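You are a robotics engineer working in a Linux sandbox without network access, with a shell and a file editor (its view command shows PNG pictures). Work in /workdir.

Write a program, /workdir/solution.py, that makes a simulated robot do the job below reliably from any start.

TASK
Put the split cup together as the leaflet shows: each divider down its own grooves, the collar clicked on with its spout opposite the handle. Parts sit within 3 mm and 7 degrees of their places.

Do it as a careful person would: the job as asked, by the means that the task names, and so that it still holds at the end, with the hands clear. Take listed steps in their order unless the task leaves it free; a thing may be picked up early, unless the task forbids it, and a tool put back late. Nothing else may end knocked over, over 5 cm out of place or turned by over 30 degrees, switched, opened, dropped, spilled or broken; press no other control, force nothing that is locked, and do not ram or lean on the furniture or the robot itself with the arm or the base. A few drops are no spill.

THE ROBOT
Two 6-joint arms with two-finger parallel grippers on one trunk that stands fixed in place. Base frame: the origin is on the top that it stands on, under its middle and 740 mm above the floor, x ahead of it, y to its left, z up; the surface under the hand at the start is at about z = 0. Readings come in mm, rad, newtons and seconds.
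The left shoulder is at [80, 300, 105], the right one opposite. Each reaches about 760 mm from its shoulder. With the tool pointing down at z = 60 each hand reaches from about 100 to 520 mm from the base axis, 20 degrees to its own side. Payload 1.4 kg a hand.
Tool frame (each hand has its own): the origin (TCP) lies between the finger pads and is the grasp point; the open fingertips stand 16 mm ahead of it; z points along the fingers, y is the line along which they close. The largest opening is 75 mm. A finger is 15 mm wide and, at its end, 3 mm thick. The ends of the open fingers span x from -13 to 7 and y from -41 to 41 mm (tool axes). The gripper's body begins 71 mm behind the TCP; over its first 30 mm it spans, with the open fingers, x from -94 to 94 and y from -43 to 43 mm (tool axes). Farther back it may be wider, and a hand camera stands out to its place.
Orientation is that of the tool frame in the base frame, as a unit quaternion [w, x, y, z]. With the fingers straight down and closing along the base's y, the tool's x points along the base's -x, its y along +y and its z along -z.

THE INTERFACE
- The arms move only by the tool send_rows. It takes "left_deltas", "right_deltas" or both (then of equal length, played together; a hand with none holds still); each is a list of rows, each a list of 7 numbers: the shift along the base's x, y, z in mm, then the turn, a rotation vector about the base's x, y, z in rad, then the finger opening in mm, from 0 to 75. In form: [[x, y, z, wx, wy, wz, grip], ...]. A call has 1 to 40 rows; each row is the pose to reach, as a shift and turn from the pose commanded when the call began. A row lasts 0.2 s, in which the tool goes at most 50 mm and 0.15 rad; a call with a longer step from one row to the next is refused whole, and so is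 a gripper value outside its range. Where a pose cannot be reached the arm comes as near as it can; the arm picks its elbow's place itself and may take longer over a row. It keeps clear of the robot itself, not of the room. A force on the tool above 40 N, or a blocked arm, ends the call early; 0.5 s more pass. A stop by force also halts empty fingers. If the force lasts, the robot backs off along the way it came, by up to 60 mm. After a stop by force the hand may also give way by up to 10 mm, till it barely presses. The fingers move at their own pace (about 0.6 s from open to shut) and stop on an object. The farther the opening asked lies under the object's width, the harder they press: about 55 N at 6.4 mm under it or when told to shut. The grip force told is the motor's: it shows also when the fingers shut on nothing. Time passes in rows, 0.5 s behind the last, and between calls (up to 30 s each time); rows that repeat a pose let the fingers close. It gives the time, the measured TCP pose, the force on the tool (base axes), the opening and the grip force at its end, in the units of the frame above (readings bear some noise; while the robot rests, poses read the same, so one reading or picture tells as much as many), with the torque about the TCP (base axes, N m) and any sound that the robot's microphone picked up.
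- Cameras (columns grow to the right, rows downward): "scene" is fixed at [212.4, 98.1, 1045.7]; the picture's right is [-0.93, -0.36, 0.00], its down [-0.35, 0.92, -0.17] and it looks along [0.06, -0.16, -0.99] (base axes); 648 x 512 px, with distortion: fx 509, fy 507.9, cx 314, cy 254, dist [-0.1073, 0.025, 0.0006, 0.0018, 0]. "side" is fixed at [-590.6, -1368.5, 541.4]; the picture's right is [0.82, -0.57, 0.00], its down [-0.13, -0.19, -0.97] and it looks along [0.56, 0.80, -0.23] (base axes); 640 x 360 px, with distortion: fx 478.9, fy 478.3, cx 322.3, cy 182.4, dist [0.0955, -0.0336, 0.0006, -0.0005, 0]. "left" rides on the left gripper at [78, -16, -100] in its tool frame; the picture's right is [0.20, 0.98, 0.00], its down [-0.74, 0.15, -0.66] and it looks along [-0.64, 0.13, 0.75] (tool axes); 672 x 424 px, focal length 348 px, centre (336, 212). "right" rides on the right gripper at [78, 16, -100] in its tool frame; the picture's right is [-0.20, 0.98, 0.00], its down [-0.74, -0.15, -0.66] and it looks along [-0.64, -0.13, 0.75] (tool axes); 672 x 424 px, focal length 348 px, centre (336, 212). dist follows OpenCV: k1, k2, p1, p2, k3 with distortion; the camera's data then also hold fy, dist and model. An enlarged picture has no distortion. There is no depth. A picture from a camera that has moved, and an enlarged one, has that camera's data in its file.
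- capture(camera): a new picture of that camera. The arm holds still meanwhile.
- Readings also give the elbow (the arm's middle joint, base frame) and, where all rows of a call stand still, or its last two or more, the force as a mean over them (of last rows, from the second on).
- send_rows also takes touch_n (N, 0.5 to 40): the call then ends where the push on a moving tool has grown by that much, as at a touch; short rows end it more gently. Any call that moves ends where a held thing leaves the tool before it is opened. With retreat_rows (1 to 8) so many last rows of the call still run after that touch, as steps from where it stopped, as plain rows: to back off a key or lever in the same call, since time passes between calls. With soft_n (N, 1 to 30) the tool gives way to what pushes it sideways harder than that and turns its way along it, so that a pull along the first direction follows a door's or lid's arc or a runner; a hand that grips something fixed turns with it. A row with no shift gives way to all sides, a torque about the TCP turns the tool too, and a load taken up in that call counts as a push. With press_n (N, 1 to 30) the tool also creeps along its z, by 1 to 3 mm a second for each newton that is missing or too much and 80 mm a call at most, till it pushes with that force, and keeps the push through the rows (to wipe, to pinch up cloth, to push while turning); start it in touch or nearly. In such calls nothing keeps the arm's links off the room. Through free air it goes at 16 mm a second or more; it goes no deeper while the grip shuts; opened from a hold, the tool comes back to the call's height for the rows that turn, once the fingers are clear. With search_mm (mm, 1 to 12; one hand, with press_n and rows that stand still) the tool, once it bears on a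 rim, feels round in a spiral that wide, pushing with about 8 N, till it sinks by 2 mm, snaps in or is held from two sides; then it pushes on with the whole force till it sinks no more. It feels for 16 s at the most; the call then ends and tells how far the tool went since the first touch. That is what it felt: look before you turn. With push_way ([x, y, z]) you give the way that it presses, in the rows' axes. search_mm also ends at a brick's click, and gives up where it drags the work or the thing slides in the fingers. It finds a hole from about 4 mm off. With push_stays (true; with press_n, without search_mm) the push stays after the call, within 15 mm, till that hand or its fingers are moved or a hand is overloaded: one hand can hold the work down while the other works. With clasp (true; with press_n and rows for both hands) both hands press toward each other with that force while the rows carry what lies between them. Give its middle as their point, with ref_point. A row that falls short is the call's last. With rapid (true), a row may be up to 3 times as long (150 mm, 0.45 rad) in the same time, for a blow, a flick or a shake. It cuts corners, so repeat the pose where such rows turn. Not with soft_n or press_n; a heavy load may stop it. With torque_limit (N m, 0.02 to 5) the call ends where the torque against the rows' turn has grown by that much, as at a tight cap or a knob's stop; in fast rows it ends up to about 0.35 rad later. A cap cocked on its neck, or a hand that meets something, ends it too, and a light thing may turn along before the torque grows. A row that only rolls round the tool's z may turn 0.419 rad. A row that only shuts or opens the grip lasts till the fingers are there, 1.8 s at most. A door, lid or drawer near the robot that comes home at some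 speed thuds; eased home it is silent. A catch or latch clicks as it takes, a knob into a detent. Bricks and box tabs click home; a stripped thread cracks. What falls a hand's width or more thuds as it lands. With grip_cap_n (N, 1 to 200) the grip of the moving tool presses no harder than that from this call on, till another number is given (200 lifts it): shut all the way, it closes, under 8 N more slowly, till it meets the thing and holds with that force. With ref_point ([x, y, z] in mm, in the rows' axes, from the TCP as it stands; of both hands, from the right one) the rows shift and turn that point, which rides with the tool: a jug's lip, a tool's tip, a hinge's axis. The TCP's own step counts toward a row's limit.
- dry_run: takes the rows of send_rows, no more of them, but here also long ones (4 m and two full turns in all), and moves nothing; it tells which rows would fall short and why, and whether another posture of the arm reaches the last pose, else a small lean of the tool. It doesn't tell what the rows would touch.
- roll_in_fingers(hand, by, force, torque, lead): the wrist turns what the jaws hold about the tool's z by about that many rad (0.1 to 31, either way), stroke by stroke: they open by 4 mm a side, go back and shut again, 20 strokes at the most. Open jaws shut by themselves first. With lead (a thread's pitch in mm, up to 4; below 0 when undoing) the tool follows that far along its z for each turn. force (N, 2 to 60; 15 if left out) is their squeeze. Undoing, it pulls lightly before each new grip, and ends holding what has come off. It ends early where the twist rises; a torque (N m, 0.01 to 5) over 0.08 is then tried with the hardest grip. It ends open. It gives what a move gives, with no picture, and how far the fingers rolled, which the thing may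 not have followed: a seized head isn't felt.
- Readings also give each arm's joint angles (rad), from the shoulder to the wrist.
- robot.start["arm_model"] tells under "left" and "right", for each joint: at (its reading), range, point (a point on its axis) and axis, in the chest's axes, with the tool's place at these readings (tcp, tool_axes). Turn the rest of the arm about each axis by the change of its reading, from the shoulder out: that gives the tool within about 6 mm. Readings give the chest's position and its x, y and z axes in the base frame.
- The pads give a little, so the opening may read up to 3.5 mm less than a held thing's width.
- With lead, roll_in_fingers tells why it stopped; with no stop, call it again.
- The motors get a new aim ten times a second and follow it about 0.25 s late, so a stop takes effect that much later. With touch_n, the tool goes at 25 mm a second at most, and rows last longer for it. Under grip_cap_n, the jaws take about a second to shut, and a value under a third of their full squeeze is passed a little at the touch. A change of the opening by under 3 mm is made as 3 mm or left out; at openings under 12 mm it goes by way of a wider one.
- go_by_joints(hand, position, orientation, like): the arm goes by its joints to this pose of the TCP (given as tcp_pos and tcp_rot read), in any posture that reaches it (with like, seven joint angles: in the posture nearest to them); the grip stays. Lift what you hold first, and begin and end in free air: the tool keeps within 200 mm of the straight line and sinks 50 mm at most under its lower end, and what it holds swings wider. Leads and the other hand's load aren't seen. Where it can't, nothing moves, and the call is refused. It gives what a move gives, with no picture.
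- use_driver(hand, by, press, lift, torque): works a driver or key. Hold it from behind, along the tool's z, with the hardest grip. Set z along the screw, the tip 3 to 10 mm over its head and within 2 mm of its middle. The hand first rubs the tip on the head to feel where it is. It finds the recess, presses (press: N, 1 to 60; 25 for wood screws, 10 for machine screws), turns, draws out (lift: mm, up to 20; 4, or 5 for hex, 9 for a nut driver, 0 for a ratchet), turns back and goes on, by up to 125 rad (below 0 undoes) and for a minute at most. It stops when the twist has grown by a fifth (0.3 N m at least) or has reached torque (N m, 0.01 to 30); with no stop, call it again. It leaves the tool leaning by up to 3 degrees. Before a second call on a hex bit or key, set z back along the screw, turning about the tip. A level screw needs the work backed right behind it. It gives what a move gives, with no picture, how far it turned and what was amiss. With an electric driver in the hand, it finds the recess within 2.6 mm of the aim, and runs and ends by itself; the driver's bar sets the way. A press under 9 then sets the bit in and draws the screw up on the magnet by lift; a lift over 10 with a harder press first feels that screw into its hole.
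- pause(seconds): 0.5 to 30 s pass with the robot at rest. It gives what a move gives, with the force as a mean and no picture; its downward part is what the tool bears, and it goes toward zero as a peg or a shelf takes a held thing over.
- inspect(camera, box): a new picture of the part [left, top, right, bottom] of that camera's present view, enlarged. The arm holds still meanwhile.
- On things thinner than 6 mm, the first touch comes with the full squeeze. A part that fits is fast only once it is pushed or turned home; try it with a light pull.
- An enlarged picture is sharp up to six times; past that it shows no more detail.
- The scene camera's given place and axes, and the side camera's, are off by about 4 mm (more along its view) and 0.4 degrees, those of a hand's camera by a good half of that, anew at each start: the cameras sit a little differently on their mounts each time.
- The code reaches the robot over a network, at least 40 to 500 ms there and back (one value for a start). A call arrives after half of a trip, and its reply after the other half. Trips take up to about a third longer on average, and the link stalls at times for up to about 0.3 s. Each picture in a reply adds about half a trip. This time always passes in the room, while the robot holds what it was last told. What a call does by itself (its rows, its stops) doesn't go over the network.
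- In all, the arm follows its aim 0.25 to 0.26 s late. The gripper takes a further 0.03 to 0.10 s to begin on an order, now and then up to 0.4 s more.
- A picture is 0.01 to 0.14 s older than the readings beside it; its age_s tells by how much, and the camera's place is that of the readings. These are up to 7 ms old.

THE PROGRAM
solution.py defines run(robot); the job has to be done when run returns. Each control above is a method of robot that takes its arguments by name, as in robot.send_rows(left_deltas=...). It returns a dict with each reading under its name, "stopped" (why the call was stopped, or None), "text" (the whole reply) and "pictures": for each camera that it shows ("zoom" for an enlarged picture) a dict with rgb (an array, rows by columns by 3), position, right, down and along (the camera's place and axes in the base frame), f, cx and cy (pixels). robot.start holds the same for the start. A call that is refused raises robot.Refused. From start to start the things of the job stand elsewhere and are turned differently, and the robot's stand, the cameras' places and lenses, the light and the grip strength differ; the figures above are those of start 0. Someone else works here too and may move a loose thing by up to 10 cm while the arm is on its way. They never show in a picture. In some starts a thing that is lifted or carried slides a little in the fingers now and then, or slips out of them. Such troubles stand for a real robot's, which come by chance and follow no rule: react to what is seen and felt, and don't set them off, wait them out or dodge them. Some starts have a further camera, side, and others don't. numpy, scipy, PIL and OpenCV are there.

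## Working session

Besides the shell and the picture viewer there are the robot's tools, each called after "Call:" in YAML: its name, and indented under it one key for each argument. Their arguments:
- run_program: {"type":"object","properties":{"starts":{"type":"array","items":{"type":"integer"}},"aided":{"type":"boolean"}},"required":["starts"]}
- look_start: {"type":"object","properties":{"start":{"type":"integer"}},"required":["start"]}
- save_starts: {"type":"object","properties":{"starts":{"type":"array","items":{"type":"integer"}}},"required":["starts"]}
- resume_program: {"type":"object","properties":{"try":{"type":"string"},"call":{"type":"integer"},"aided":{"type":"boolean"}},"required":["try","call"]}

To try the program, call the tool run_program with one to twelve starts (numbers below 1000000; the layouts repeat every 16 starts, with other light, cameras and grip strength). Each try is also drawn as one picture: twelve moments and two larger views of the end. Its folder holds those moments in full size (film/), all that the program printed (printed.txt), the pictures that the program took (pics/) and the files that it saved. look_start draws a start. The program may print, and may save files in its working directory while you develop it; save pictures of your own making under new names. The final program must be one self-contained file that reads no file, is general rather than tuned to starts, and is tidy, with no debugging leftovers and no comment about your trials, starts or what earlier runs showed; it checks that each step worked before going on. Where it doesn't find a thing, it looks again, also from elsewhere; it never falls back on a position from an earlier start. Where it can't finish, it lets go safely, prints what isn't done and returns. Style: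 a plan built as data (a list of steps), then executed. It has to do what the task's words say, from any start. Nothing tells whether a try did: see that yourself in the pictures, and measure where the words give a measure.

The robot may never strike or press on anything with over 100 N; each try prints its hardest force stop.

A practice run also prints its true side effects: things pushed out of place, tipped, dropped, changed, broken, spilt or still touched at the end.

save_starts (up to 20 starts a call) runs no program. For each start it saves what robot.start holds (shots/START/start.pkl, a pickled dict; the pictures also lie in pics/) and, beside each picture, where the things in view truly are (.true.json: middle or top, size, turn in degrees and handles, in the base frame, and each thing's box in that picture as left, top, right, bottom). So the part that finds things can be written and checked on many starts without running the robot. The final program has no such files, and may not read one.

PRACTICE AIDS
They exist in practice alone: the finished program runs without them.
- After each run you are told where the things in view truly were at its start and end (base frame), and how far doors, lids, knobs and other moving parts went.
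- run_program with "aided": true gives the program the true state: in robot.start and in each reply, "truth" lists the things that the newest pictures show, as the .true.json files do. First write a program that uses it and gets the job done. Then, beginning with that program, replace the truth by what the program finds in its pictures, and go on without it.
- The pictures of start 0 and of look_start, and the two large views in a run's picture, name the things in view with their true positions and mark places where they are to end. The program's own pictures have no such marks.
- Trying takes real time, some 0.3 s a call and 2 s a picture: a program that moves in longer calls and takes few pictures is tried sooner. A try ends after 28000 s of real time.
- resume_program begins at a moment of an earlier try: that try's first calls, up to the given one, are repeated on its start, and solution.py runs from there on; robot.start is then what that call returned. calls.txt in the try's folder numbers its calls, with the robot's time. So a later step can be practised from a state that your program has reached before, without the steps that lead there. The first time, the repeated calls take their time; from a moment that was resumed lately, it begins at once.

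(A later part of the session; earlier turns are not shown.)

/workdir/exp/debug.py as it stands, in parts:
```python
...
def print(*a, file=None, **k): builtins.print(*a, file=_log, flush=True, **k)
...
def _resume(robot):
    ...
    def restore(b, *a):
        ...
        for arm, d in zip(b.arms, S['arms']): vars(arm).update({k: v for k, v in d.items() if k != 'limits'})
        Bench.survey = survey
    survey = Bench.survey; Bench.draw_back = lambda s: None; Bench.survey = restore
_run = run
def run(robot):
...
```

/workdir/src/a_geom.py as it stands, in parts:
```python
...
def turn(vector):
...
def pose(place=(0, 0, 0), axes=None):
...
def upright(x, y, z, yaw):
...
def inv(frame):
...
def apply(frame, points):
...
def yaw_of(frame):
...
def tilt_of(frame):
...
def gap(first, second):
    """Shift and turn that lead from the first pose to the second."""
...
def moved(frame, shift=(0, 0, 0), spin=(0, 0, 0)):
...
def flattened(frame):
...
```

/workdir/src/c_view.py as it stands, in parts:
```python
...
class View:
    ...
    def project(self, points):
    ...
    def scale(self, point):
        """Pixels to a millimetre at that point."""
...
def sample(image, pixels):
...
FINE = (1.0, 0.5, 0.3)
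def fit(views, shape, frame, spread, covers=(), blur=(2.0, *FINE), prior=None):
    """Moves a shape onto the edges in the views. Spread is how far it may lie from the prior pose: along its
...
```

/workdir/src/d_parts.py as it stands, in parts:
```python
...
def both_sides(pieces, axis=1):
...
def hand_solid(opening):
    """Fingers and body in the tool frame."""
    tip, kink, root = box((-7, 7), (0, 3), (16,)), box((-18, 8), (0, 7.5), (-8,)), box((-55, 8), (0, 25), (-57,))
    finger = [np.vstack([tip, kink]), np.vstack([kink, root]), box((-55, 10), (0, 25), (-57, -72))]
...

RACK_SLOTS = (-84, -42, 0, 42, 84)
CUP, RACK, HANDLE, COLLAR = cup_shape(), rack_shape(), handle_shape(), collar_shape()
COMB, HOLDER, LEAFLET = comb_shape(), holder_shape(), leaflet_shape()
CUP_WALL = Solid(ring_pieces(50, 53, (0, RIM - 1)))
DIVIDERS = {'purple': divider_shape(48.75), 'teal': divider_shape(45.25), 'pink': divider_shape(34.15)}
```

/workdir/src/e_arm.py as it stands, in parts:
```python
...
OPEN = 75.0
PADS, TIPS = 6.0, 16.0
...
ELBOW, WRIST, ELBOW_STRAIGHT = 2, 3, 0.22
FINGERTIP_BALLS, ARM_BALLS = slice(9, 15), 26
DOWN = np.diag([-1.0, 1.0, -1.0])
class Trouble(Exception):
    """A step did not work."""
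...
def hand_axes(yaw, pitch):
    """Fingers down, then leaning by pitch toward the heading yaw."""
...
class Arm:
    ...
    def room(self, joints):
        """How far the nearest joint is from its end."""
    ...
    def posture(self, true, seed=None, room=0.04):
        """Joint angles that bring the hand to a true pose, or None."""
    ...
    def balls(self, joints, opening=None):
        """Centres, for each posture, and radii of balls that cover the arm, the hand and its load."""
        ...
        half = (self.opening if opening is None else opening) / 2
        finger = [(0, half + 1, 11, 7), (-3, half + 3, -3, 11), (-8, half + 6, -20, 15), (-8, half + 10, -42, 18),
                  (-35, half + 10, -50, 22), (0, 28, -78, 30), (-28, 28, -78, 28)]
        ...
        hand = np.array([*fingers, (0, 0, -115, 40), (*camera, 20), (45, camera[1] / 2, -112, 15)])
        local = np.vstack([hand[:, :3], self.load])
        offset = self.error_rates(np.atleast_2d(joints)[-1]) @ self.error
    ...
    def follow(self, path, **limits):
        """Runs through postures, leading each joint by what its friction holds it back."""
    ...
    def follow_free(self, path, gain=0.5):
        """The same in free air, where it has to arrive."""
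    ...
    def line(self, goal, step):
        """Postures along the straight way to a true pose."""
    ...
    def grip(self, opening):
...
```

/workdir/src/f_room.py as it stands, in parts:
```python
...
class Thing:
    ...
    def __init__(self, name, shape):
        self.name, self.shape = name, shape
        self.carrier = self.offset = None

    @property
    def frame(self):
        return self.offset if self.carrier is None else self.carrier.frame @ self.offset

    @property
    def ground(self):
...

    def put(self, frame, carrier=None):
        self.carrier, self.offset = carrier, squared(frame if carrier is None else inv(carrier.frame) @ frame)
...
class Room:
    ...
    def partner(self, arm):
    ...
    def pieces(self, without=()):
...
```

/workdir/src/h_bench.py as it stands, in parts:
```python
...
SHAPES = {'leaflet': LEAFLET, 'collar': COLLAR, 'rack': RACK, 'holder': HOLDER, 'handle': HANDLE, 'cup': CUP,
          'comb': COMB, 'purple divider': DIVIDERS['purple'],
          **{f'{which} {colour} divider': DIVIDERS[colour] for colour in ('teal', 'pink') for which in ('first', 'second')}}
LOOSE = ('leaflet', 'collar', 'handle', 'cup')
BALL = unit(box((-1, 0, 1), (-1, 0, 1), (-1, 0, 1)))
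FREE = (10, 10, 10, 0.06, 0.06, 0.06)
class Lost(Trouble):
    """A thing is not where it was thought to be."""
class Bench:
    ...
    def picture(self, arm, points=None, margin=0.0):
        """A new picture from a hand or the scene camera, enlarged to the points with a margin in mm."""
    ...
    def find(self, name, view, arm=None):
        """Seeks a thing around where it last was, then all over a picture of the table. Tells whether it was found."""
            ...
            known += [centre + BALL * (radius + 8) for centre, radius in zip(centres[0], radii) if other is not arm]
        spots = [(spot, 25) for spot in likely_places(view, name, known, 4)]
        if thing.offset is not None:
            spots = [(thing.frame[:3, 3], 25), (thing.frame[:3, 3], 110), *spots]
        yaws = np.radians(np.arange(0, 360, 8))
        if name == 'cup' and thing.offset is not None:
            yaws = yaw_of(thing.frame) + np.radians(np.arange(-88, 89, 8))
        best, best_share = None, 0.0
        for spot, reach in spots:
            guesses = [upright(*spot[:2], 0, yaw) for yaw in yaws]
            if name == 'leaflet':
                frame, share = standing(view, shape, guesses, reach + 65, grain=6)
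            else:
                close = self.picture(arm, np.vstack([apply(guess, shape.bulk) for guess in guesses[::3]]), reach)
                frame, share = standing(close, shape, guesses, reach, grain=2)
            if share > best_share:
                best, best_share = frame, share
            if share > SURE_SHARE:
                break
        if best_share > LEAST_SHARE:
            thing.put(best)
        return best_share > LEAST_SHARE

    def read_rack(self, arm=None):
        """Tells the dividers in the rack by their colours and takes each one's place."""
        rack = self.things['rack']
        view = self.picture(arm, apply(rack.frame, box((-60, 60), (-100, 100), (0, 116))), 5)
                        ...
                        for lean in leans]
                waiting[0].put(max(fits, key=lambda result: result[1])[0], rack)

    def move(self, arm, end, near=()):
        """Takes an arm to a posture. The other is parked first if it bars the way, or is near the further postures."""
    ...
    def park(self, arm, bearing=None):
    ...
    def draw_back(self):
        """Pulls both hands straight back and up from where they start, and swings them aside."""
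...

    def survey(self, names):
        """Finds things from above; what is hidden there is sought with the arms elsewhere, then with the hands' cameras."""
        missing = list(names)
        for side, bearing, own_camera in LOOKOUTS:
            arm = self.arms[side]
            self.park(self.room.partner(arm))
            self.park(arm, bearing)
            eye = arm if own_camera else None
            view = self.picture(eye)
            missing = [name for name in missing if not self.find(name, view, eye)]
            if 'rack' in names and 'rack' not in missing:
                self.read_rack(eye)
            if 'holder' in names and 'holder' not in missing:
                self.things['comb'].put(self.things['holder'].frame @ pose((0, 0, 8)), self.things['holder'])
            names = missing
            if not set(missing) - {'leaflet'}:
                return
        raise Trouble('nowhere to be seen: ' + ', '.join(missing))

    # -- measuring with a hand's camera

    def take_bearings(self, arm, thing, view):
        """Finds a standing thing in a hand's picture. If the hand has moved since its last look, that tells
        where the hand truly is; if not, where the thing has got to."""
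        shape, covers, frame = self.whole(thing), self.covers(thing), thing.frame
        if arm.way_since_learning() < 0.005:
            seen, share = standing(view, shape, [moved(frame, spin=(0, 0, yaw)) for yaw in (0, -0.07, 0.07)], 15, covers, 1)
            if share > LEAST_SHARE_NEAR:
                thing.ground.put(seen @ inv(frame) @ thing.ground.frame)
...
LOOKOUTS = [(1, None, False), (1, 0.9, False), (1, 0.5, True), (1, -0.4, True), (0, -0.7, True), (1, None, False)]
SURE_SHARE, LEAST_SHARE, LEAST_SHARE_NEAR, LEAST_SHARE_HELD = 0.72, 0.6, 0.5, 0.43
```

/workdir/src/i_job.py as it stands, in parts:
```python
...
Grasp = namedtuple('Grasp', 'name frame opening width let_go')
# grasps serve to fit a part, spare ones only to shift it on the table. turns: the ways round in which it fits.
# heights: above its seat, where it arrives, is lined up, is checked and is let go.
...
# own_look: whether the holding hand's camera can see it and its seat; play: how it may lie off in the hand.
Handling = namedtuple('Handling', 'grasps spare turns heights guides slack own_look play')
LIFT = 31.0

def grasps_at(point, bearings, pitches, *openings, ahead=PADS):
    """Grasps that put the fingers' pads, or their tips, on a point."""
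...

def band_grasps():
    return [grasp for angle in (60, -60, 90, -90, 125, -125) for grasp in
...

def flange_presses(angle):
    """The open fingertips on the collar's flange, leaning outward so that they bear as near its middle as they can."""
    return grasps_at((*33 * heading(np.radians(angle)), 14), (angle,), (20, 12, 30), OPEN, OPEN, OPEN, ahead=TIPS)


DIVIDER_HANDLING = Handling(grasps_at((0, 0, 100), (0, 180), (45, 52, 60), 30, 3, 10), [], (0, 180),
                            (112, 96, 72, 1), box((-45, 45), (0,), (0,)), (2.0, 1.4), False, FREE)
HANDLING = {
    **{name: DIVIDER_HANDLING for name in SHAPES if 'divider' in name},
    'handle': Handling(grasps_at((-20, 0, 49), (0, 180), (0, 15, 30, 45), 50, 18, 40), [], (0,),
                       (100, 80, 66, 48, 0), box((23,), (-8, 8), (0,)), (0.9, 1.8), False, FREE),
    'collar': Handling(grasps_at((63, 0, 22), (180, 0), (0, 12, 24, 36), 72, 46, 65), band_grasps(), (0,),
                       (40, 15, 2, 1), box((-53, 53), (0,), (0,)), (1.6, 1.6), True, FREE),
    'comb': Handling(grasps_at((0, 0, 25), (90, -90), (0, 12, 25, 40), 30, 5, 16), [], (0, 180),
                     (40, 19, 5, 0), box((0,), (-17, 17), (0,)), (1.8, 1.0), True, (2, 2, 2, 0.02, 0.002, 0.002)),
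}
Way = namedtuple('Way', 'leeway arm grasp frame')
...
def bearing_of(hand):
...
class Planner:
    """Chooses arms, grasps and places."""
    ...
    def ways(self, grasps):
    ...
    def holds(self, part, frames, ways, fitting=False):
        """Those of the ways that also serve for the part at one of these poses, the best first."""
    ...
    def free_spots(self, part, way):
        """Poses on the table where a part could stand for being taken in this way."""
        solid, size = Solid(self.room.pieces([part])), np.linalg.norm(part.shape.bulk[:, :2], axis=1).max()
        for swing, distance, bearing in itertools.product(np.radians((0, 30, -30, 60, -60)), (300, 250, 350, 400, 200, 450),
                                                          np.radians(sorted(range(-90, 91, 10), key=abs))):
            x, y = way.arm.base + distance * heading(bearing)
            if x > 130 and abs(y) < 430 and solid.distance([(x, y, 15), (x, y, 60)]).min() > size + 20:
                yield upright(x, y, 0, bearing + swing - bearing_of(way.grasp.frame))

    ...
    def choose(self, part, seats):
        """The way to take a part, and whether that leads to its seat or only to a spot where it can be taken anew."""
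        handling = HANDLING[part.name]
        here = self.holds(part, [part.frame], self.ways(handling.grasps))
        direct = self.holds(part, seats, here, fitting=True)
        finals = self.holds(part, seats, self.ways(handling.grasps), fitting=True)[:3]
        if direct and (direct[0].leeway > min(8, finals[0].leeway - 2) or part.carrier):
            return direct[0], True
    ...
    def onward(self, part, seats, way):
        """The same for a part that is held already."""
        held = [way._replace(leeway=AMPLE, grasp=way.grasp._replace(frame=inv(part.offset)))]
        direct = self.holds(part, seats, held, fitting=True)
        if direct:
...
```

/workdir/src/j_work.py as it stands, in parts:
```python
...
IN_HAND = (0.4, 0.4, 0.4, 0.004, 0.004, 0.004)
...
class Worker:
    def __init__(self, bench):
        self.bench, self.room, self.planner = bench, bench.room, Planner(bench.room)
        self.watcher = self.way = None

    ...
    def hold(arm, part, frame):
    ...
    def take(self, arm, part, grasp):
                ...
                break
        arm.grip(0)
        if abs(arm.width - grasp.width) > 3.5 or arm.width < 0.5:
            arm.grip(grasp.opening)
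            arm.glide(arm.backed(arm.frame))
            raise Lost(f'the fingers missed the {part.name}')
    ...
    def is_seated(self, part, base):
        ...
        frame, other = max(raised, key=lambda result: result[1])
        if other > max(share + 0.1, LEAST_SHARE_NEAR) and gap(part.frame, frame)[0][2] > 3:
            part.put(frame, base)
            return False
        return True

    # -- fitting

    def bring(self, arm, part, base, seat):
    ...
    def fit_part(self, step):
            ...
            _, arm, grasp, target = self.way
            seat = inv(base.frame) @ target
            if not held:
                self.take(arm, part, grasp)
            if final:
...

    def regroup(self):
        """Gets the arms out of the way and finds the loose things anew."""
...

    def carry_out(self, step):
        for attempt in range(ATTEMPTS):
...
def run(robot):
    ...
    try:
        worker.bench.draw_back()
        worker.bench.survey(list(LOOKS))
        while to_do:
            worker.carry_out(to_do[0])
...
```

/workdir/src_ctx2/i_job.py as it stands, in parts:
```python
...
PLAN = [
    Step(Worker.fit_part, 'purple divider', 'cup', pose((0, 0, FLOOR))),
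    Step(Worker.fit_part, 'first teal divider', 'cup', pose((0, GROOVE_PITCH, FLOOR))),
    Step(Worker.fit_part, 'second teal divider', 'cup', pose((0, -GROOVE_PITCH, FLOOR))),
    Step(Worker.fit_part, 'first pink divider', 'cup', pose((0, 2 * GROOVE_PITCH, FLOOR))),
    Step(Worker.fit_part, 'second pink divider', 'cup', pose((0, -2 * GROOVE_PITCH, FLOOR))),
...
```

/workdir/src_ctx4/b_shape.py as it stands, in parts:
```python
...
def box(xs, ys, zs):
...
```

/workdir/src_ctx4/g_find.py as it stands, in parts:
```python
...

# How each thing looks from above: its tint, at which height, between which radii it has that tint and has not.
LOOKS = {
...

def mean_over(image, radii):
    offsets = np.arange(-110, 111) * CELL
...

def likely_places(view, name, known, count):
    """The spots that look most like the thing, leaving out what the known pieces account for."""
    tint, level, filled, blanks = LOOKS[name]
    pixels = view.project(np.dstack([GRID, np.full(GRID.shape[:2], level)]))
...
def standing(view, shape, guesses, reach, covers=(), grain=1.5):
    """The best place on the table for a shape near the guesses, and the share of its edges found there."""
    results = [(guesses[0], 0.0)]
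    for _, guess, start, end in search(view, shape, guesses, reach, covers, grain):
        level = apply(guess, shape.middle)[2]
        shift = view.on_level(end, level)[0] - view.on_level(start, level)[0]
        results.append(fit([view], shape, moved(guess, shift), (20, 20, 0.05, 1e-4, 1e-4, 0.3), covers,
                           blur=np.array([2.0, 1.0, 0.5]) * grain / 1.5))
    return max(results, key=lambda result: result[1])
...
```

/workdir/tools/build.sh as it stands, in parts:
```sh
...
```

```bash
cd /workdir; python3 - <<'EOF'
exec(open('/workdir/tools/ed.py').read())
between('src/g_find.py',"# How each thing looks from above","def mean_over",'''# How a thing may rest on the table and how it then looks from above: its tint, at which height, and between
# which radii it has that tint and has not.
Look = namedtuple('Look', 'rest tint level filled blanks')
UPRIGHT = np.eye(4)


def lying(shape, *spins):
    """The pose of a shape that is turned over and lies on the table with its middle over the origin."""
    axes = np.linalg.multi_dot([np.eye(3), *map(turn, spins)])
    return pose((*-(axes @ shape.middle)[:2], -(shape.bulk @ axes[2]).min()), axes)


ON_FACE, ON_BACK = (np.pi / 2, 0, 0), (0, np.pi / 2, 0)
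LOOKS = {
    LEAFLET: [Look(UPRIGHT, 'bright', 130, (0, 130), [(300, 330)])],
    COLLAR: [Look(UPRIGHT, 'warm', 12, (45, 58), [(0, 36), (75, 90)])],
    RACK: [Look(UPRIGHT, 'coloured', 30, (0, 65), [(125, 145)])],
    HOLDER: [Look(UPRIGHT, 'warm', 20, (0, 20), [(42, 60)])],
    CUP: [Look(UPRIGHT, 'fine', 60, (44, 60), [(0, 25), (72, 84)])],
    HANDLE: [Look(UPRIGHT, 'dark', 35, (0, 18), [(50, 68)]),
             Look(lying(HANDLE, ON_FACE, (0, 0, 0.066)), 'dark', 15, (18, 30), [(52, 68)]),
             Look(lying(HANDLE, ON_BACK), 'dark', 35, (0, 18), [(50, 68)])],
    COMB: [Look(lying(COMB, ON_BACK), 'dark', 5, (0, 13), [(36, 50)])],
    **{shape: [Look(lying(shape, ON_FACE), 'coloured', 3, (0, 34), [(80, 95)])] for shape in DIVIDERS.values()},
}


''')
edit('src/g_find.py',
("def likely_places(view, name, known, count):","def likely_places(view, look, known, count):"),
("tint, level, filled, blanks = LOOKS[name]","_, tint, level, filled, blanks = look"),
("""    results = [(guesses[0], 0.0)]
""","""    results, up = [(guesses[0], 0.0)], np.abs(guesses[0][2, :3]) > 0.9
    spread = np.r_[np.where(up, 0.05, 20), np.where(up, 0.3, 1e-4)]
"""),
("""fit([view], shape, moved(guess, shift), (20, 20, 0.05, 1e-4, 1e-4, 0.3), covers,
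                           blur=np.array([2.0, 1.0, 0.5]) * grain / 1.5))""","fit([view], shape, moved(guess, shift), spread, covers, np.array([2.0, 1.0, 0.5]) * grain / 1.5))"))
between('src/h_bench.py',"        spots = [(spot, 25) for spot in likely_places","    def read_rack",'''        yaws = np.radians(np.arange(0, 360, 8))
        if name == 'cup' and thing.offset is not None:
            yaws = yaw_of(thing.frame) + np.radians(np.arange(-88, 89, 8))
        last = [] if thing.offset is None else [(thing.frame[:3, 3], 25), (thing.frame[:3, 3], 110)]
        best, best_share = None, LEAST_SHARE
        for handicap, look in zip((0, 0.04, 0.08), LOOKS[thing.shape]):
            for spot, reach in last + [(spot, 25) for spot in likely_places(view, look, known, 4)]:
                if best_share > SURE_SHARE:
                    break
                guesses = [upright(*spot[:2], 0, yaw) @ look.rest for yaw in yaws]
                if name == 'leaflet':
                    frame, share = standing(view, shape, guesses, reach + 65, grain=6)
                else:
                    close = self.picture(arm, np.vstack([apply(guess, shape.bulk) for guess in guesses[::3]]), reach)
                    frame, share = standing(close, shape, guesses, reach, grain=2)
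                if share - handicap > best_share:
                    best, best_share = frame, share - handicap
        if best is not None:
            thing.put(best)
        return best is not None

''')
edit('src/h_bench.py',
('''"""Tells the dividers in the rack by their colours and takes each one's place."""''','''"""Tells the dividers in the rack by their colours and takes each one's place. Tells whether all were there."""'''),
("""                waiting[0].put(max(fits, key=lambda result: result[1])[0], rack)
""","""                waiting[0].put(max(fits, key=lambda result: result[1])[0], rack)
        return sum(thing.carrier is rack for thing in self.things.values()) == len(RACK_SLOTS)
"""),
("LOOSE = ('leaflet', 'collar', 'handle', 'cup')\n","LOOSE, FIXED = ('leaflet', 'collar', 'handle', 'cup'), ('rack', 'holder')\n"))
between('src/h_bench.py',"    def survey(self","    # -- measuring with",'''    def survey(self, names):
        """Finds things from above; what is hidden there is sought with the arms elsewhere, then with the hands' cameras.
        A thing that is not on the table is taken to be back in its stand."""
        for side, bearing, own_camera in LOOKOUTS:
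            arm = self.arms[side]
            self.park(self.room.partner(arm))
            self.park(arm, bearing)
            eye = arm if own_camera else None
            view = self.picture(eye)
            names = [name for name in sorted(names, key=list(SHAPES).index)
                     if not self.find(name, view, eye) or name == 'rack' and not self.read_rack(eye)]
            if set(names) <= {'leaflet'}:
                return
        for thing in [self.things[name] for name in names if name != 'leaflet']:
            if thing.stand is None:
                raise Trouble(f'the {thing.name} is nowhere to be seen')
            thing.put(*thing.stand)

    def take_stock(self):
        self.draw_back()
        self.survey(LOOSE + FIXED)
        holder = self.things['holder']
        self.things['comb'].put(holder.frame @ pose((0, 0, 8)), holder)
        for thing in self.things.values():
            if thing.carrier:
                thing.stand = thing.frame, thing.carrier

''')
edit('src/f_room.py',("        self.carrier = self.offset = None\n","        self.carrier = self.offset = self.stand = None\n"),
("    def put(self","    @property\n    def lies(self):\n        return tilt_of(self.frame) > 0.8\n\n    def put(self"))
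edit('src/i_job.py',
("# grasps serve to fit a part, spare ones only to shift it on the table. turns: the ways round in which it fits.",
 "# grasps serve to fit a part, rescues likewise once it lies on the table, spare ones only to shift it or stand it up.\n# turns: the ways round in which it fits."),
("'grasps spare turns","'grasps rescues spare turns"),
("DIVIDER_HANDLING = Handling(grasps_at((0, 0, 100), (0, 180), (45, 52, 60), 30, 3, 10), [], (0, 180),\n",
'''def edge_pinches(point, bearing, pitches, *openings):
    """Grasps on the edges of a flat part that lies on the table, with the fingertips' lowest corner on a point."""
    return [grasp._replace(frame=grasp.frame @ pose((5 * np.sign(grasp.frame[2, 2] * -grasp.frame[2, 0]).round(), 0, 0)))
            for pitch in pitches for grasp in grasps_at(point, (bearing + 180 * (pitch < 0),), (pitch,), *openings, ahead=TIPS)]


DIVIDER_HANDLING = Handling(grasps_at((0, 0, 100), (0, 180), (45, 52, 60), 30, 3, 10),
                            edge_pinches((0, -1, 97), -90, (60, 50, 70, -60, -70), 50, 30, 44),
                            edge_pinches((0, -1, 97), -90, (90, -90), 50, 30, 44), (0, 180),
'''),
("(0, 15, 30, 45), 50, 18, 40), [], (0,),","(0, 15, 30, 45), 50, 18, 40), [], handle_pinches(), (0,),"),
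("72, 46, 65), band_grasps(), (0,),","72, 46, 65), [], band_grasps(), (0,),"),
("(0, 12, 25, 40), 30, 5, 16), [], (0, 180),","""(0, 12, 25, 40), 30, 5, 16),
                     edge_pinches((2, 0, 25), 0, (60, 50, 70, -60, -70), 60, 38, 50),
                     edge_pinches((2, 0, 25), 0, (90, -90), 60, 38, 50), (0, 180),"""),
("def flange_presses(",'''def handle_pinches():
    """Grasps that reach the handle's outer bar from its side or from behind, for when it has fallen over."""
    return (grasps_at((-21, 0, 36), (-90,), (50, 60, 40), 30, 14, 30) + grasps_at((-21, 0, 36), (90,), (-50, -60), 30, 14, 30)
            + grasps_at((-20, 0, 45), (0,), (60, 50, 70), 50, 18, 40) + grasps_at((-20, 0, 45), (180,), (-60, -70), 50, 18, 40))


def flange_presses('''),
("""        solid, size = Solid(self.room.pieces([part])), np.linalg.norm(part.shape.bulk[:, :2], axis=1).max()
        for swing, distance, bearing in itertools.product(np.radians((0, 30, -30, 60, -60)), (300, 250, 350, 400, 200, 450),
                                                          np.radians(sorted(range(-90, 91, 10), key=abs))):
""","""        solid, rest = Solid(self.room.pieces([part])), LOOKS[part.shape][0].rest
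        size = np.linalg.norm(apply(rest, part.shape.bulk)[:, :2], axis=1).max()
        for swing, distance, bearing in itertools.product(np.radians((0, 30, -30, 60, -60, 90, -90)), (300, 250, 350, 400, 200, 450),
                                                          np.radians(sorted(range(-90, 91, 10), key=abs))):
"""),
("yield upright(x, y, 0, bearing + swing - bearing_of(way.grasp.frame))","yield upright(x, y, 0, bearing + swing - bearing_of(rest @ way.grasp.frame)) @ rest"),
("""        here = self.holds(part, [part.frame], self.ways(handling.grasps))
        direct = self.holds(part, seats, here, fitting=True)
        finals = self.holds(part, seats, self.ways(handling.grasps), fitting=True)[:3]
""","""        ways = self.ways(part.lies and handling.rescues or handling.grasps)
        here = self.holds(part, [part.frame], ways)
        direct = self.holds(part, seats, here, fitting=True)
        finals = self.holds(part, seats, ways, fitting=True)[:3]
"""),
("grasp=way.grasp._replace(frame=inv(part.offset)))\n        for spot","grasp=way.grasp._replace(name=None, frame=inv(part.offset)))\n        for spot"))
edit('src/j_work.py',
("self.watcher = self.way = None","self.watcher = self.way = self.goal = None"),
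("""        arm.grip(0)
        if abs(arm.width - grasp.width) > 3.5 or arm.width < 0.5:
            arm.grip(grasp.opening)
""","""        if part.lies and HANDLING[part.name].rescues:
            arm.follow(arm.line(moved(hold, (0, 0, -8)), 2), touch_n=12)
        arm.grip(0)
        if abs(arm.width - grasp.width) > 3.5 or arm.width < 0.5:
            part.put(part.frame, part.carrier if part.stand is None else None)
            arm.grip(grasp.opening)
"""),
("""        if other > max(share + 0.1, LEAST_SHARE_NEAR) and gap(part.frame, frame)[0][2] > 3:
            part.put(frame, base)
            return False
""","""        if other > max(share + 0.1, LEAST_SHARE_NEAR) and gap(part.frame, frame)[0][2] > 3:
            part.put(frame, base)
            return False
        if share < LEAST_SHARE_SEATED:
            part.put(flattened(part.frame) @ LOOKS[part.shape][0].rest)
            raise Lost(f'the {part.name} is not in its place')
"""),
("""            seat = inv(base.frame) @ target
""","""            seat = inv(base.frame) @ target
            self.goal = (base, seat) if final else None
"""),
("""        worker.bench.draw_back()
        worker.bench.survey(list(LOOKS))
""","""        worker.bench.take_stock()
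"""))
between('src/j_work.py',"    def regroup(self","    def carry_out",'''    def note_fall(self, arm, part):
        """Takes a part that left the fingers to be in its seat if it was over that, or else on the table below."""
        arm.load = arm.load[:0]
        base, seat = self.goal or (None, None)
        if base and np.linalg.norm(gap(part.frame, base.frame @ seat)[0][:2]) < 6:
            part.put(base.frame @ seat, base)
        else:
            part.put(flattened(part.frame) @ LOOKS[part.shape][0].rest)

    def regroup(self):
        """Gets the arms out of the way and finds the loose things anew."""
        self.watcher, things = None, self.bench.things.values()
        for part, arm in [(part, part.carrier) for part in things if part.carrier in self.room.arms]:
            if arm.width < 0.5:
                self.note_fall(arm, part)
            else:
                self.hold(arm, part, arm.frame @ inv(self.way.grasp.frame))
        self.bench.survey([thing.name for thing in things if thing.carrier is None and thing.name not in FIXED])
        for arm in self.room.arms:
            arm.learned_at = None

''')
edit('src/h_bench.py',("SURE_SHARE, LEAST_SHARE, LEAST_SHARE_NEAR, LEAST_SHARE_HELD = 0.72, 0.6, 0.5, 0.43","# How much of a thing's edges has to be found.\nSURE_SHARE, LEAST_SHARE, LEAST_SHARE_NEAR, LEAST_SHARE_HELD, LEAST_SHARE_SEATED = 0.72, 0.6, 0.5, 0.43, 0.25"))
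edit('exp/debug.py',("""        Bench.survey = survey
    survey = Bench.survey; Bench.draw_back = lambda s: None; Bench.survey = restore
""","""        for t in b.things.values():
            if t.carrier and t.carrier.name in FIXED: t.stand = t.frame, t.carrier
        AFTER_RESTORE(b)
    Bench.take_stock = restore
AFTER_RESTORE = lambda b: None
"""))
EOF
sh tools/build.sh debug
cat > /tmp/s.py <<'EOF'
exec(open('/workdir/tools/dev.py').read())
print(lying(HANDLE, ON_FACE, (0, 0, 0.066)).round(2)); print(np.sort(apply(lying(HANDLE, ON_FACE, (0, 0, 0.066)),HANDLE.bulk)[:,2])[:12])
for g in HANDLING['purple divider'].rescues+HANDLING['purple divider'].spare:
    T=LOOKS[DIVIDERS['purple']][0].rest@g.frame;print(g.name,'z axis',T[:3,2].round(2),'corners',apply(T,[(-6,0,16),(6,0,16)])[:,2])
for run in ('022_start37','022_start54','022_start55','022_start58'):
    R=[r for r in rec(run) if r['kind']=='seated'];o=[];p=[]
    for r,nx in zip(R,R[1:]+[None]):
        v=runview(run,r['calls'][0],r['views'][0]);T=r['things']
        def cov(n): return [(hand_solid(w),f,2.) for f,w in r['hands']]+[(SHAPES[k].solid,f,.4) for k,f in T.items() if k!=n]+[(CUP_WALL,T['cup'],0.)]
        p.append(fit([v],SHAPES[r['part']],T[r['part']],IN_HAND,cov(r['part']),FINE)[1])
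        if nx: o.append(fit([v],SHAPES[nx['part']],T['cup']@inv(nx['things']['cup'])@nx['things'][nx['part']],IN_HAND,cov(nx['part']),FINE)[1])
    print(run,'present',np.round(p,2),'absent',np.round(o,2))
EOF
python3 /tmp/s.py; ls runs/021_start40/*.pkl; tail -12 runs/021_start40/printed.txt | cut -c1-150 | head -8
```

```text
[[ 1.   -0.07  0.   -0.  ]
 [ 0.    0.   -1.   31.75]
 [ 0.07  1.    0.   10.79]
 [ 0.    0.    0.    1.  ]]
[0.   0.   0.03 0.03 0.04 0.04 0.08 0.08 0.61 0.61 0.65 0.65]
(-90, 60) z axis [ 0.    0.5  -0.87] corners [-5.05  0.95]
(-90, 50) z axis [ 0.    0.64 -0.77] corners [-6.62  1.09]
(-90, 70) z axis [ 0.    0.34 -0.94] corners [-3.31  0.79]
(90, -60) z axis [-0.    0.5  -0.87] corners [ 0.95 -5.05]
(90, -70) z axis [-0.    0.34 -0.94] corners [ 0.79 -3.31]
(-90, 90) z axis [ 0.  0. -1.] corners [0.45 0.45]
(90, -90) z axis [-0.  0. -1.] corners [0.45 0.45]
022_start37 present [0.84 0.79 0.82 0.77 0.83 0.75 0.76 0.73] absent [0.14 0.15 0.11 0.17 0.07 0.2  0.24]
022_start54 present [0.85 0.79 0.82 0.84 0.81 0.73 0.73 0.39] absent [0.13 0.11 0.16 0.14 0.09 0.14 0.08]
022_start55 present [0.83 0.79 0.85 0.84 0.83 0.75] absent [0.1  0.05 0.1  0.04 0.03]
022_start58 present [0.84 0.83 0.83 0.87 0.86 0.75 0.77 0.62] absent [0.11 0.15 0.11 0.23 0.07 0.23 0.15]
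runs/021_start40/rec.pkl
runs/021_start40/state_0_9.pkl
runs/021_start40/state_1_37.pkl
runs/021_start40/state_2_63.pkl
    try: _run(robot)
         ~~~~^^^^^^^
  File "solution.py", line 1582, in run
    worker.carry_out(step)
    ~~~~~~~~~~~~~~~~^^^^^^
  File "solution.py", line 1554, in carry_out
    self.regroup()
    ~~~~~~~~~~~~^^
```

```bash
cd /workdir; python3 - <<'EOF'
exec(open('/workdir/tools/ed.py').read())
between('src/i_job.py',"def grasps_at(","def band_grasps",'''def grasps_at(point, bearings, pitches, *openings, using=(0, 0, PADS)):
    """Grasps that put the fingers' pads, or another of their points, on a point of the part."""
    return [Grasp((bearing, pitch), pose(point, hand_axes(*np.radians((bearing, pitch)))) @ inv(pose(using)), *openings)
            for pitch in pitches for bearing in bearings]


''')
between('src/i_job.py',"def edge_pinches(","DIVIDER_HANDLING =",'''def edge_pinches(point, bearing, pitches, *openings):
    """Grasps on the edges of a flat part that lies on the table, with the fingertips' lowest corner on a point."""
    return (grasps_at(point, (bearing,), pitches, *openings, using=(-5, 0, TIPS))
            + grasps_at(point, (bearing + 180,), [-pitch for pitch in pitches if pitch > 55], *openings, using=(5, 0, TIPS)))


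''')
edit('src/i_job.py',("OPEN, OPEN, OPEN, ahead=TIPS)","OPEN, OPEN, OPEN, using=(0, 0, TIPS))"),
("-90, (60, 50, 70, -60, -70), 50","-90, (60, 50, 70), 50"),("-90, (90, -90), 50","-90, (90,), 50"),
("0, (60, 50, 70, -60, -70), 60","0, (60, 50, 70), 60"),("0, (90, -90), 60","0, (90,), 60"))
edit('src/h_bench.py',("0.43, 0.25","0.43, 0.3"))
EOF
cat > /tmp/s.py <<'EOF'
exec(open('/workdir/tools/dev.py').read())
import sys
n=int(sys.argv[1]);b=fake_bench(n);P=Planner(b.room)
k=int(sys.argv[2]);st=PLAN[k]
for s in PLAN[:k]: b.things[s.part].put(b.things[s.base].frame@s.seat,b.things[s.base])
part,base=b.things[st.part],b.things[st.base]
seats=[base.frame@st.seat@upright(0,0,0,np.radians(a)) for a in HANDLING[part.name].turns]
H=HANDLING[part.name]
print('finals',[(w.arm.side[0],w.grasp.name,round(w.leeway),round(np.degrees(yaw_of(w.frame)))) for w in P.holds(part,seats,P.ways(H.rescues or H.grasps),fitting=True)])
for xy in eval(sys.argv[3]):
  for look in LOOKS[part.shape][-2:]:
    for yaw in (0,90,180,270):
        part.put(upright(*xy,0,np.radians(yaw))@look.rest);o=f'{xy} {yaw}:';t0=time.time()
        try:
            for i in range(4):
                (lee,arm,G,tg),fin=P.choose(part,seats);o+=f" {arm.side[0]}{lee:.0f} {G.name} "+('SEAT' if fin else f"{apply(tg,part.shape.middle)[:2].round()};")
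                part.put(tg)
                if fin: break
        except Trouble as e: o+=' '+str(e)[:20]
        print(o,f'{time.time()-t0:.0f}s')
EOF
(timeout 280 python3 /tmp/s.py 0 2 "[(463,-30),(280,50)]" > /tmp/o1 &  timeout 280 python3 /tmp/s.py 1 2 "[(330,0)]" > /tmp/o2; wait); cat /tmp/o1 /tmp/o2
```

```text
finals [('l', (-90, 60), 11, 90), ('l', (-90, 50), 11, 90), ('l', (-90, 70), 11, 90), ('r', (-90, 60), 11, 90), ('r', (-90, 50), 11, 90), ('r', (-90, 70), 11, 90), ('l', (90, -60), 8, 90)]
(463, -30) 0: r11 (-90, 70) SEAT 0s
(463, -30) 90: neither arm can take 0s
(463, -30) 180: l8 (90, -60) SEAT 0s
(463, -30) 270: neither arm can take 0s
(280, 50) 0: neither arm can take 0s
(280, 50) 90: neither arm can take 0s
(280, 50) 180: neither arm can take 0s
(280, 50) 270: l11 (-90, 60) SEAT 0s
finals [('r', (-90, 60), 11, 135), ('r', (-90, 50), 11, 135), ('r', (-90, 70), 11, 135)]
(330, 0) 0: r2 (90, -90) [ 410. -300.]; r11 (-90, 60) SEAT 4s
(330, 0) 90: r11 (-90, 90) [ 410. -300.]; r11 (-90, 60) SEAT 1s
(330, 0) 180: r8 (-90, 90) [ 260. -300.]; r11 (-90, 70) SEAT 5s
(330, 0) 270: r11 (90, -90) [ 410. -300.]; r11 (-90, 60) SEAT 1s
```

```bash
cd /workdir; cat > /tmp/s2.py <<'EOF'
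exec(open('/workdir/tools/dev.py').read())
b=Bench(Fake(0));ims=[]
for cam,arm,half in (('side',1,45),('scene',0,130)):
    v=V(f'/workdir/start0/pics/000_{cam}.png');a=b.arms[arm];c,r=a.balls(a.joints);s=450/(2*half)
    im=cv2.resize(v.rgb[:,:,::-1],None,fx=s,fy=s,interpolation=cv2.INTER_CUBIC)
    for p,q in zip(c[0][7:],r[7:]): cv2.circle(im,tuple(((v.project(p)+.5)*s).astype(int).tolist()),int(q*v.scale(p)*s),(0,255,255),1)
    m=(v.project(apply(a.frame,(0,0,-80)))*s).astype(int);ims.append(im[max(m[1]-225,0):m[1]+225,max(m[0]-225,0):m[0]+225])
im=cv2.imread(sorted(glob.glob('runs/021_start40/film/*'))[-1]);print(sorted(glob.glob('runs/021_start40/film/*'))[-3:],im.shape)
ims.append(cv2.resize(im,(int(450*im.shape[1]/im.shape[0]),450)))
cv2.imwrite('v/hand.png',np.hstack([cv2.copyMakeBorder(i,0,450-i.shape[0],0,0,0) for i in ims]))
EOF
python3 /tmp/s2.py
```

```text
['runs/021_start40/film/09_100s.png', 'runs/021_start40/film/10_112s.png', 'runs/021_start40/film/11_124s.png'] (400, 640, 3)
```

View /workdir/v/hand.png

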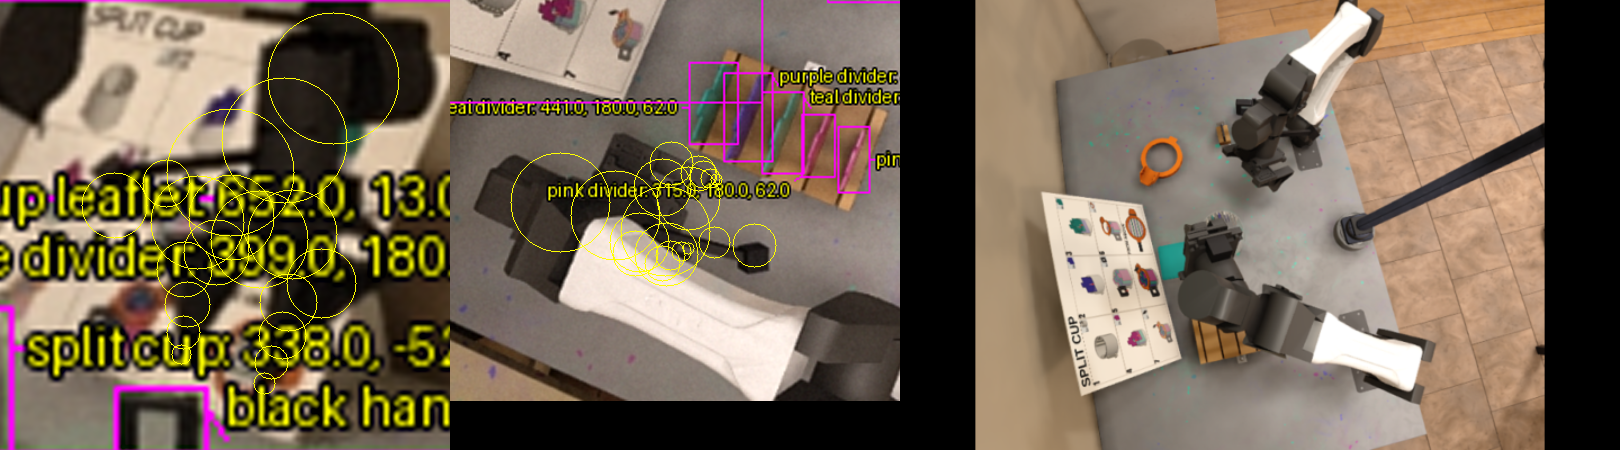

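```bash
cd /workdir; python3 - <<'EOF'
import cv2,glob,numpy as np
a=cv2.imread('runs/021_start40/film/11_124s.png')
b=cv2.imread(sorted(glob.glob('runs/022_start54/film/*'))[3]);c=cv2.imread(sorted(glob.glob('runs/022_start58/film/*'))[2])
g=lambda im:(255*(im/255.)**.55).astype(np.uint8)
ims=[cv2.resize(g(i[60:300,200:440]),(480,480),interpolation=cv2.INTER_CUBIC) for i in (a,b,c)]
cv2.imwrite('v/hand.png',np.hstack(ims))
EOF
```

```text
(no output)
```

View /workdir/v/hand.png

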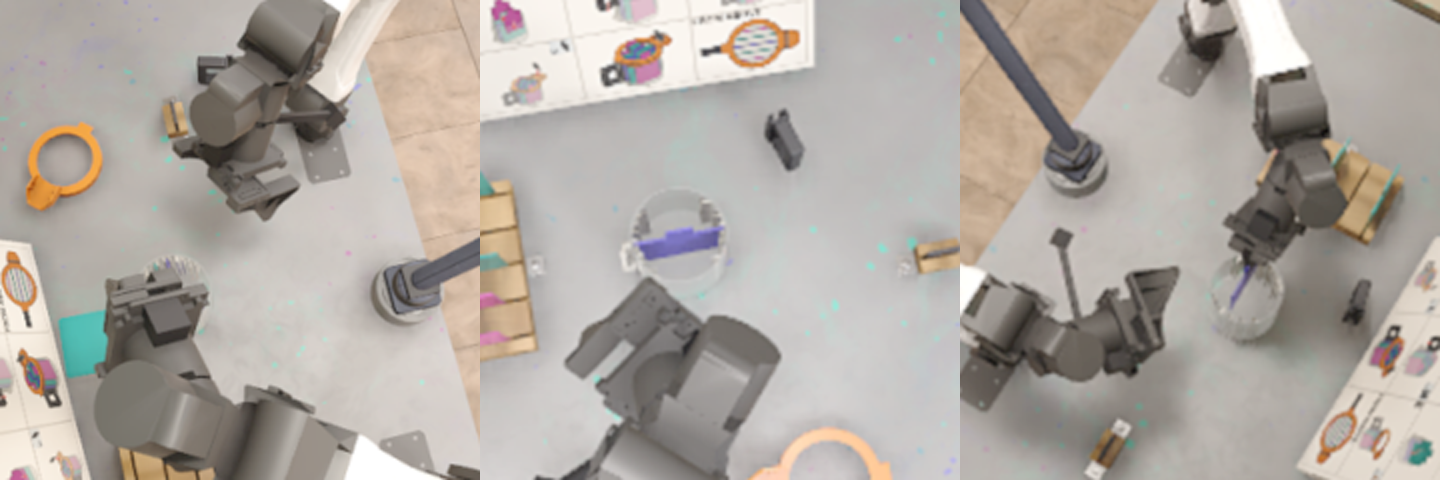

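```bash
cd /workdir; cat > exp/e10.py <<'EOF'

def run(robot):
    b = Bench(robot); b.draw_back(); arm = b.arms[0]; ims = []
    for roll in (0, np.pi / 2):
        goal = pose((400, 250, 380), hand_axes(-0.15, np.radians(80)) @ turn((0, 0, roll)))
        arm.follow_free(b.room.spread(arm, [arm.joints, arm.posture(goal)]))
        for w in (75, 0):
            arm.grip(w)
            v = b.picture(None, apply(arm.frame, box((-110, 110), (-110, 110), (-200, 30))), 0)
            u, z = np.meshgrid(np.arange(-125, 125, .6), np.arange(35, -215, -.6))
            P = np.dstack([u * (roll > 0), u * (roll == 0), z])
            im = (255 * (sample(v.rgb, v.project(apply(arm.frame, P)))[:, :, ::-1] / 255.) ** .6).astype(np.uint8).copy()
            c, r = arm.balls(arm.joints); c = apply(inv(arm.frame), c[0])
            for p, q in zip(c[7:], r[7:]): cv2.circle(im, (int((p[0 if roll else 1] + 125) / .6), int((35 - p[2]) / .6)), int(q / .6), (0, 255, 255), 1)
            for k in range(-100, 101, 50): cv2.line(im, (int((k + 125) / .6), 0), (int((k + 125) / .6), 20), (0, 0, 255)); cv2.line(im, (0, int((135 - k) / .6)), (20, int((135 - k) / .6)), (0, 0, 255))
            ims.append(im)
    cv2.imwrite('hand.png', np.hstack(ims))
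EOF
sh tools/build.sh e10
```

```text
(no output)
```

Call:
run_program:
  starts: [0]
  aided: true

```text
start 0: the program ran to its end; ended at 20 s after 12 calls; force stops 0; side effects: none; picture: runs/023_start0/film.png
truly, at the start (base frame, mm): purple divider middle [399.0, 180.0, 62.0], turned -90.0 degrees; teal divider middle [357.0, 180.0, 62.0], turned -90.0 degrees; teal divider middle [441.0, 180.0, 62.0], turned -90.0 degrees; pink divider middle [273.0, 180.0, 62.0], turned -90.0 degrees; pink divider middle [315.0, 180.0, 62.0], turned -90.0 degrees; black handle middle [428.0, -196.0, 32.0], turned -55.0 degrees; flow comb middle [278.0, -350.0, 24.0], turned 0.0 degrees; spout collar middle [524.0, -347.0, 14.0], turned -130.0 degrees; split cup middle [338.0, -52.0, 48.0], turned -90.0 degrees; cup leaflet middle [652.0, 13.0, 133.0], turned -90.0 degrees
truly, at the end (base frame, mm): purple divider middle [399.0, 180.0, 62.0], turned -90.0 degrees; teal divider middle [357.0, 180.0, 62.0], turned -90.0 degrees; teal divider middle [441.0, 180.0, 62.0], turned -90.0 degrees; pink divider middle [273.0, 180.0, 62.0], turned -90.0 degrees; pink divider middle [315.0, 180.0, 62.0], turned -90.0 degrees; black handle middle [428.0, -196.0, 32.0], turned -55.0 degrees; flow comb middle [278.0, -350.0, 24.0], turned 0.0 degrees; spout collar middle [524.0, -347.0, 14.0], turned -130.0 degrees; cup leaflet middle [652.0, 13.0, 133.0], turned -90.0 degrees
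```

View /workdir/runs/023_start0/hand.png

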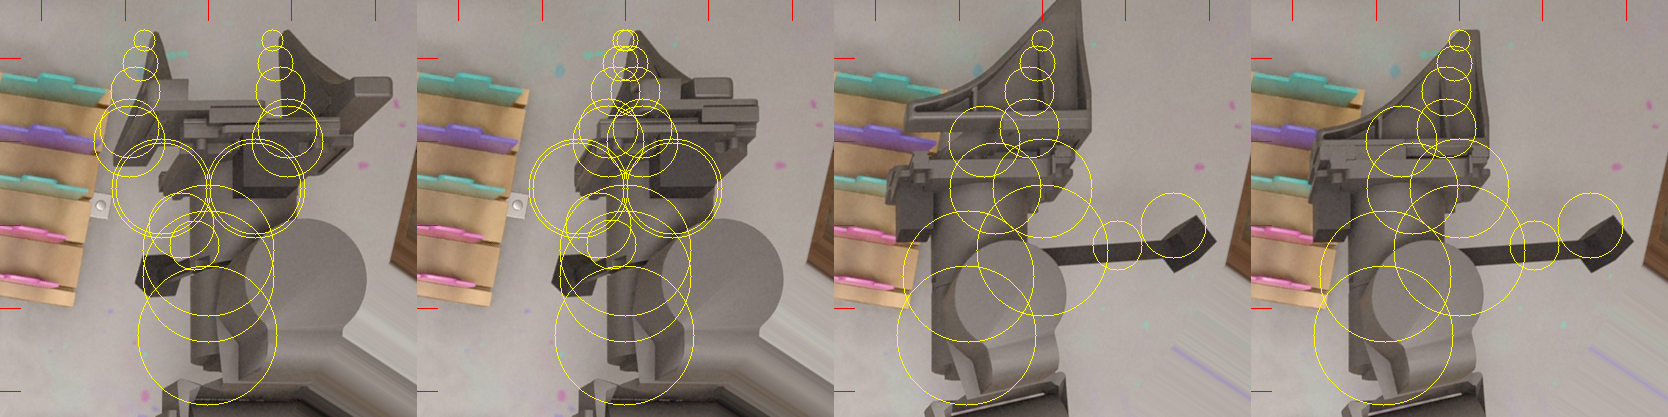

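```bash
cd /workdir; python3 - <<'EOF'
exec(open('/workdir/tools/ed.py').read())
between('src/d_parts.py',"    tip, kink, root =","RACK_SLOTS = ",'''    sections = [box((wing, 8), (0, thickness), (z,))
                for z, wing, thickness in ((16, -7, 3), (-3, -19, 6.5), (-26, -41, 13), (-42, -66, 20), (-51, -90, 24), (-62, -90, 24))]
    finger = [np.vstack(pair) + (0, opening / 2, 0) for pair in zip(sections, sections[1:])]
    return Solid([*both_sides(finger), box((-94, 18), (-48, 48), (-62, -100))])


''')
between('src/e_arm.py',"        finger = [(0, half + 1","        local = np.vstack",'''        finger = [(0, half + 1, 11, 7), (-5, half + 3, -3, 12), (-10, half + 6, -20, 17), (-9, half + 10, -43, 18),
                  (-36, half + 8, -40, 16), (-60, half + 9, -52, 14), (-80, half + 9, -57, 12),
                  (-4, 24, -76, 25), (-40, 24, -76, 25), (-74, 24, -72, 21)]
        camera = self.mount[:3, 3]
        hand = np.array([*[side for ball in finger for side in (ball, mirrored([ball], 1)[0])], (-74, 0, -96, 25),
                         (*camera + (5, 0, -9), 22), (48, camera[1] * 0.7, -116, 14), (18, camera[1] * 0.3, -118, 16)])
''')
edit('src/e_arm.py',("slice(9, 15), 26","slice(9, 15), 33"))
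EOF
cat > /tmp/s2.py <<'EOF'
exec(open('/workdir/tools/dev.py').read())
ims=[]
for run in ('022_start58','022_start54'):
    R=rec(run);r=[x for x in R if x['kind']=='held' and x['part']=='comb'][-1];q=[x for x in R if x['kind']=='bearings' and x['side']!=r['side'] and x['call']<r['calls'][0]][-1]
    v=runview(run,q['call'],q['view']);im=draw(v,[(Shape(hand_solid(r['width']).pieces),r['hand'])],1,gamma=.5);ims.append(im)
grid(ims,'v/hand.png')
EOF
python3 /tmp/s2.py
```

```text
(no output)
```

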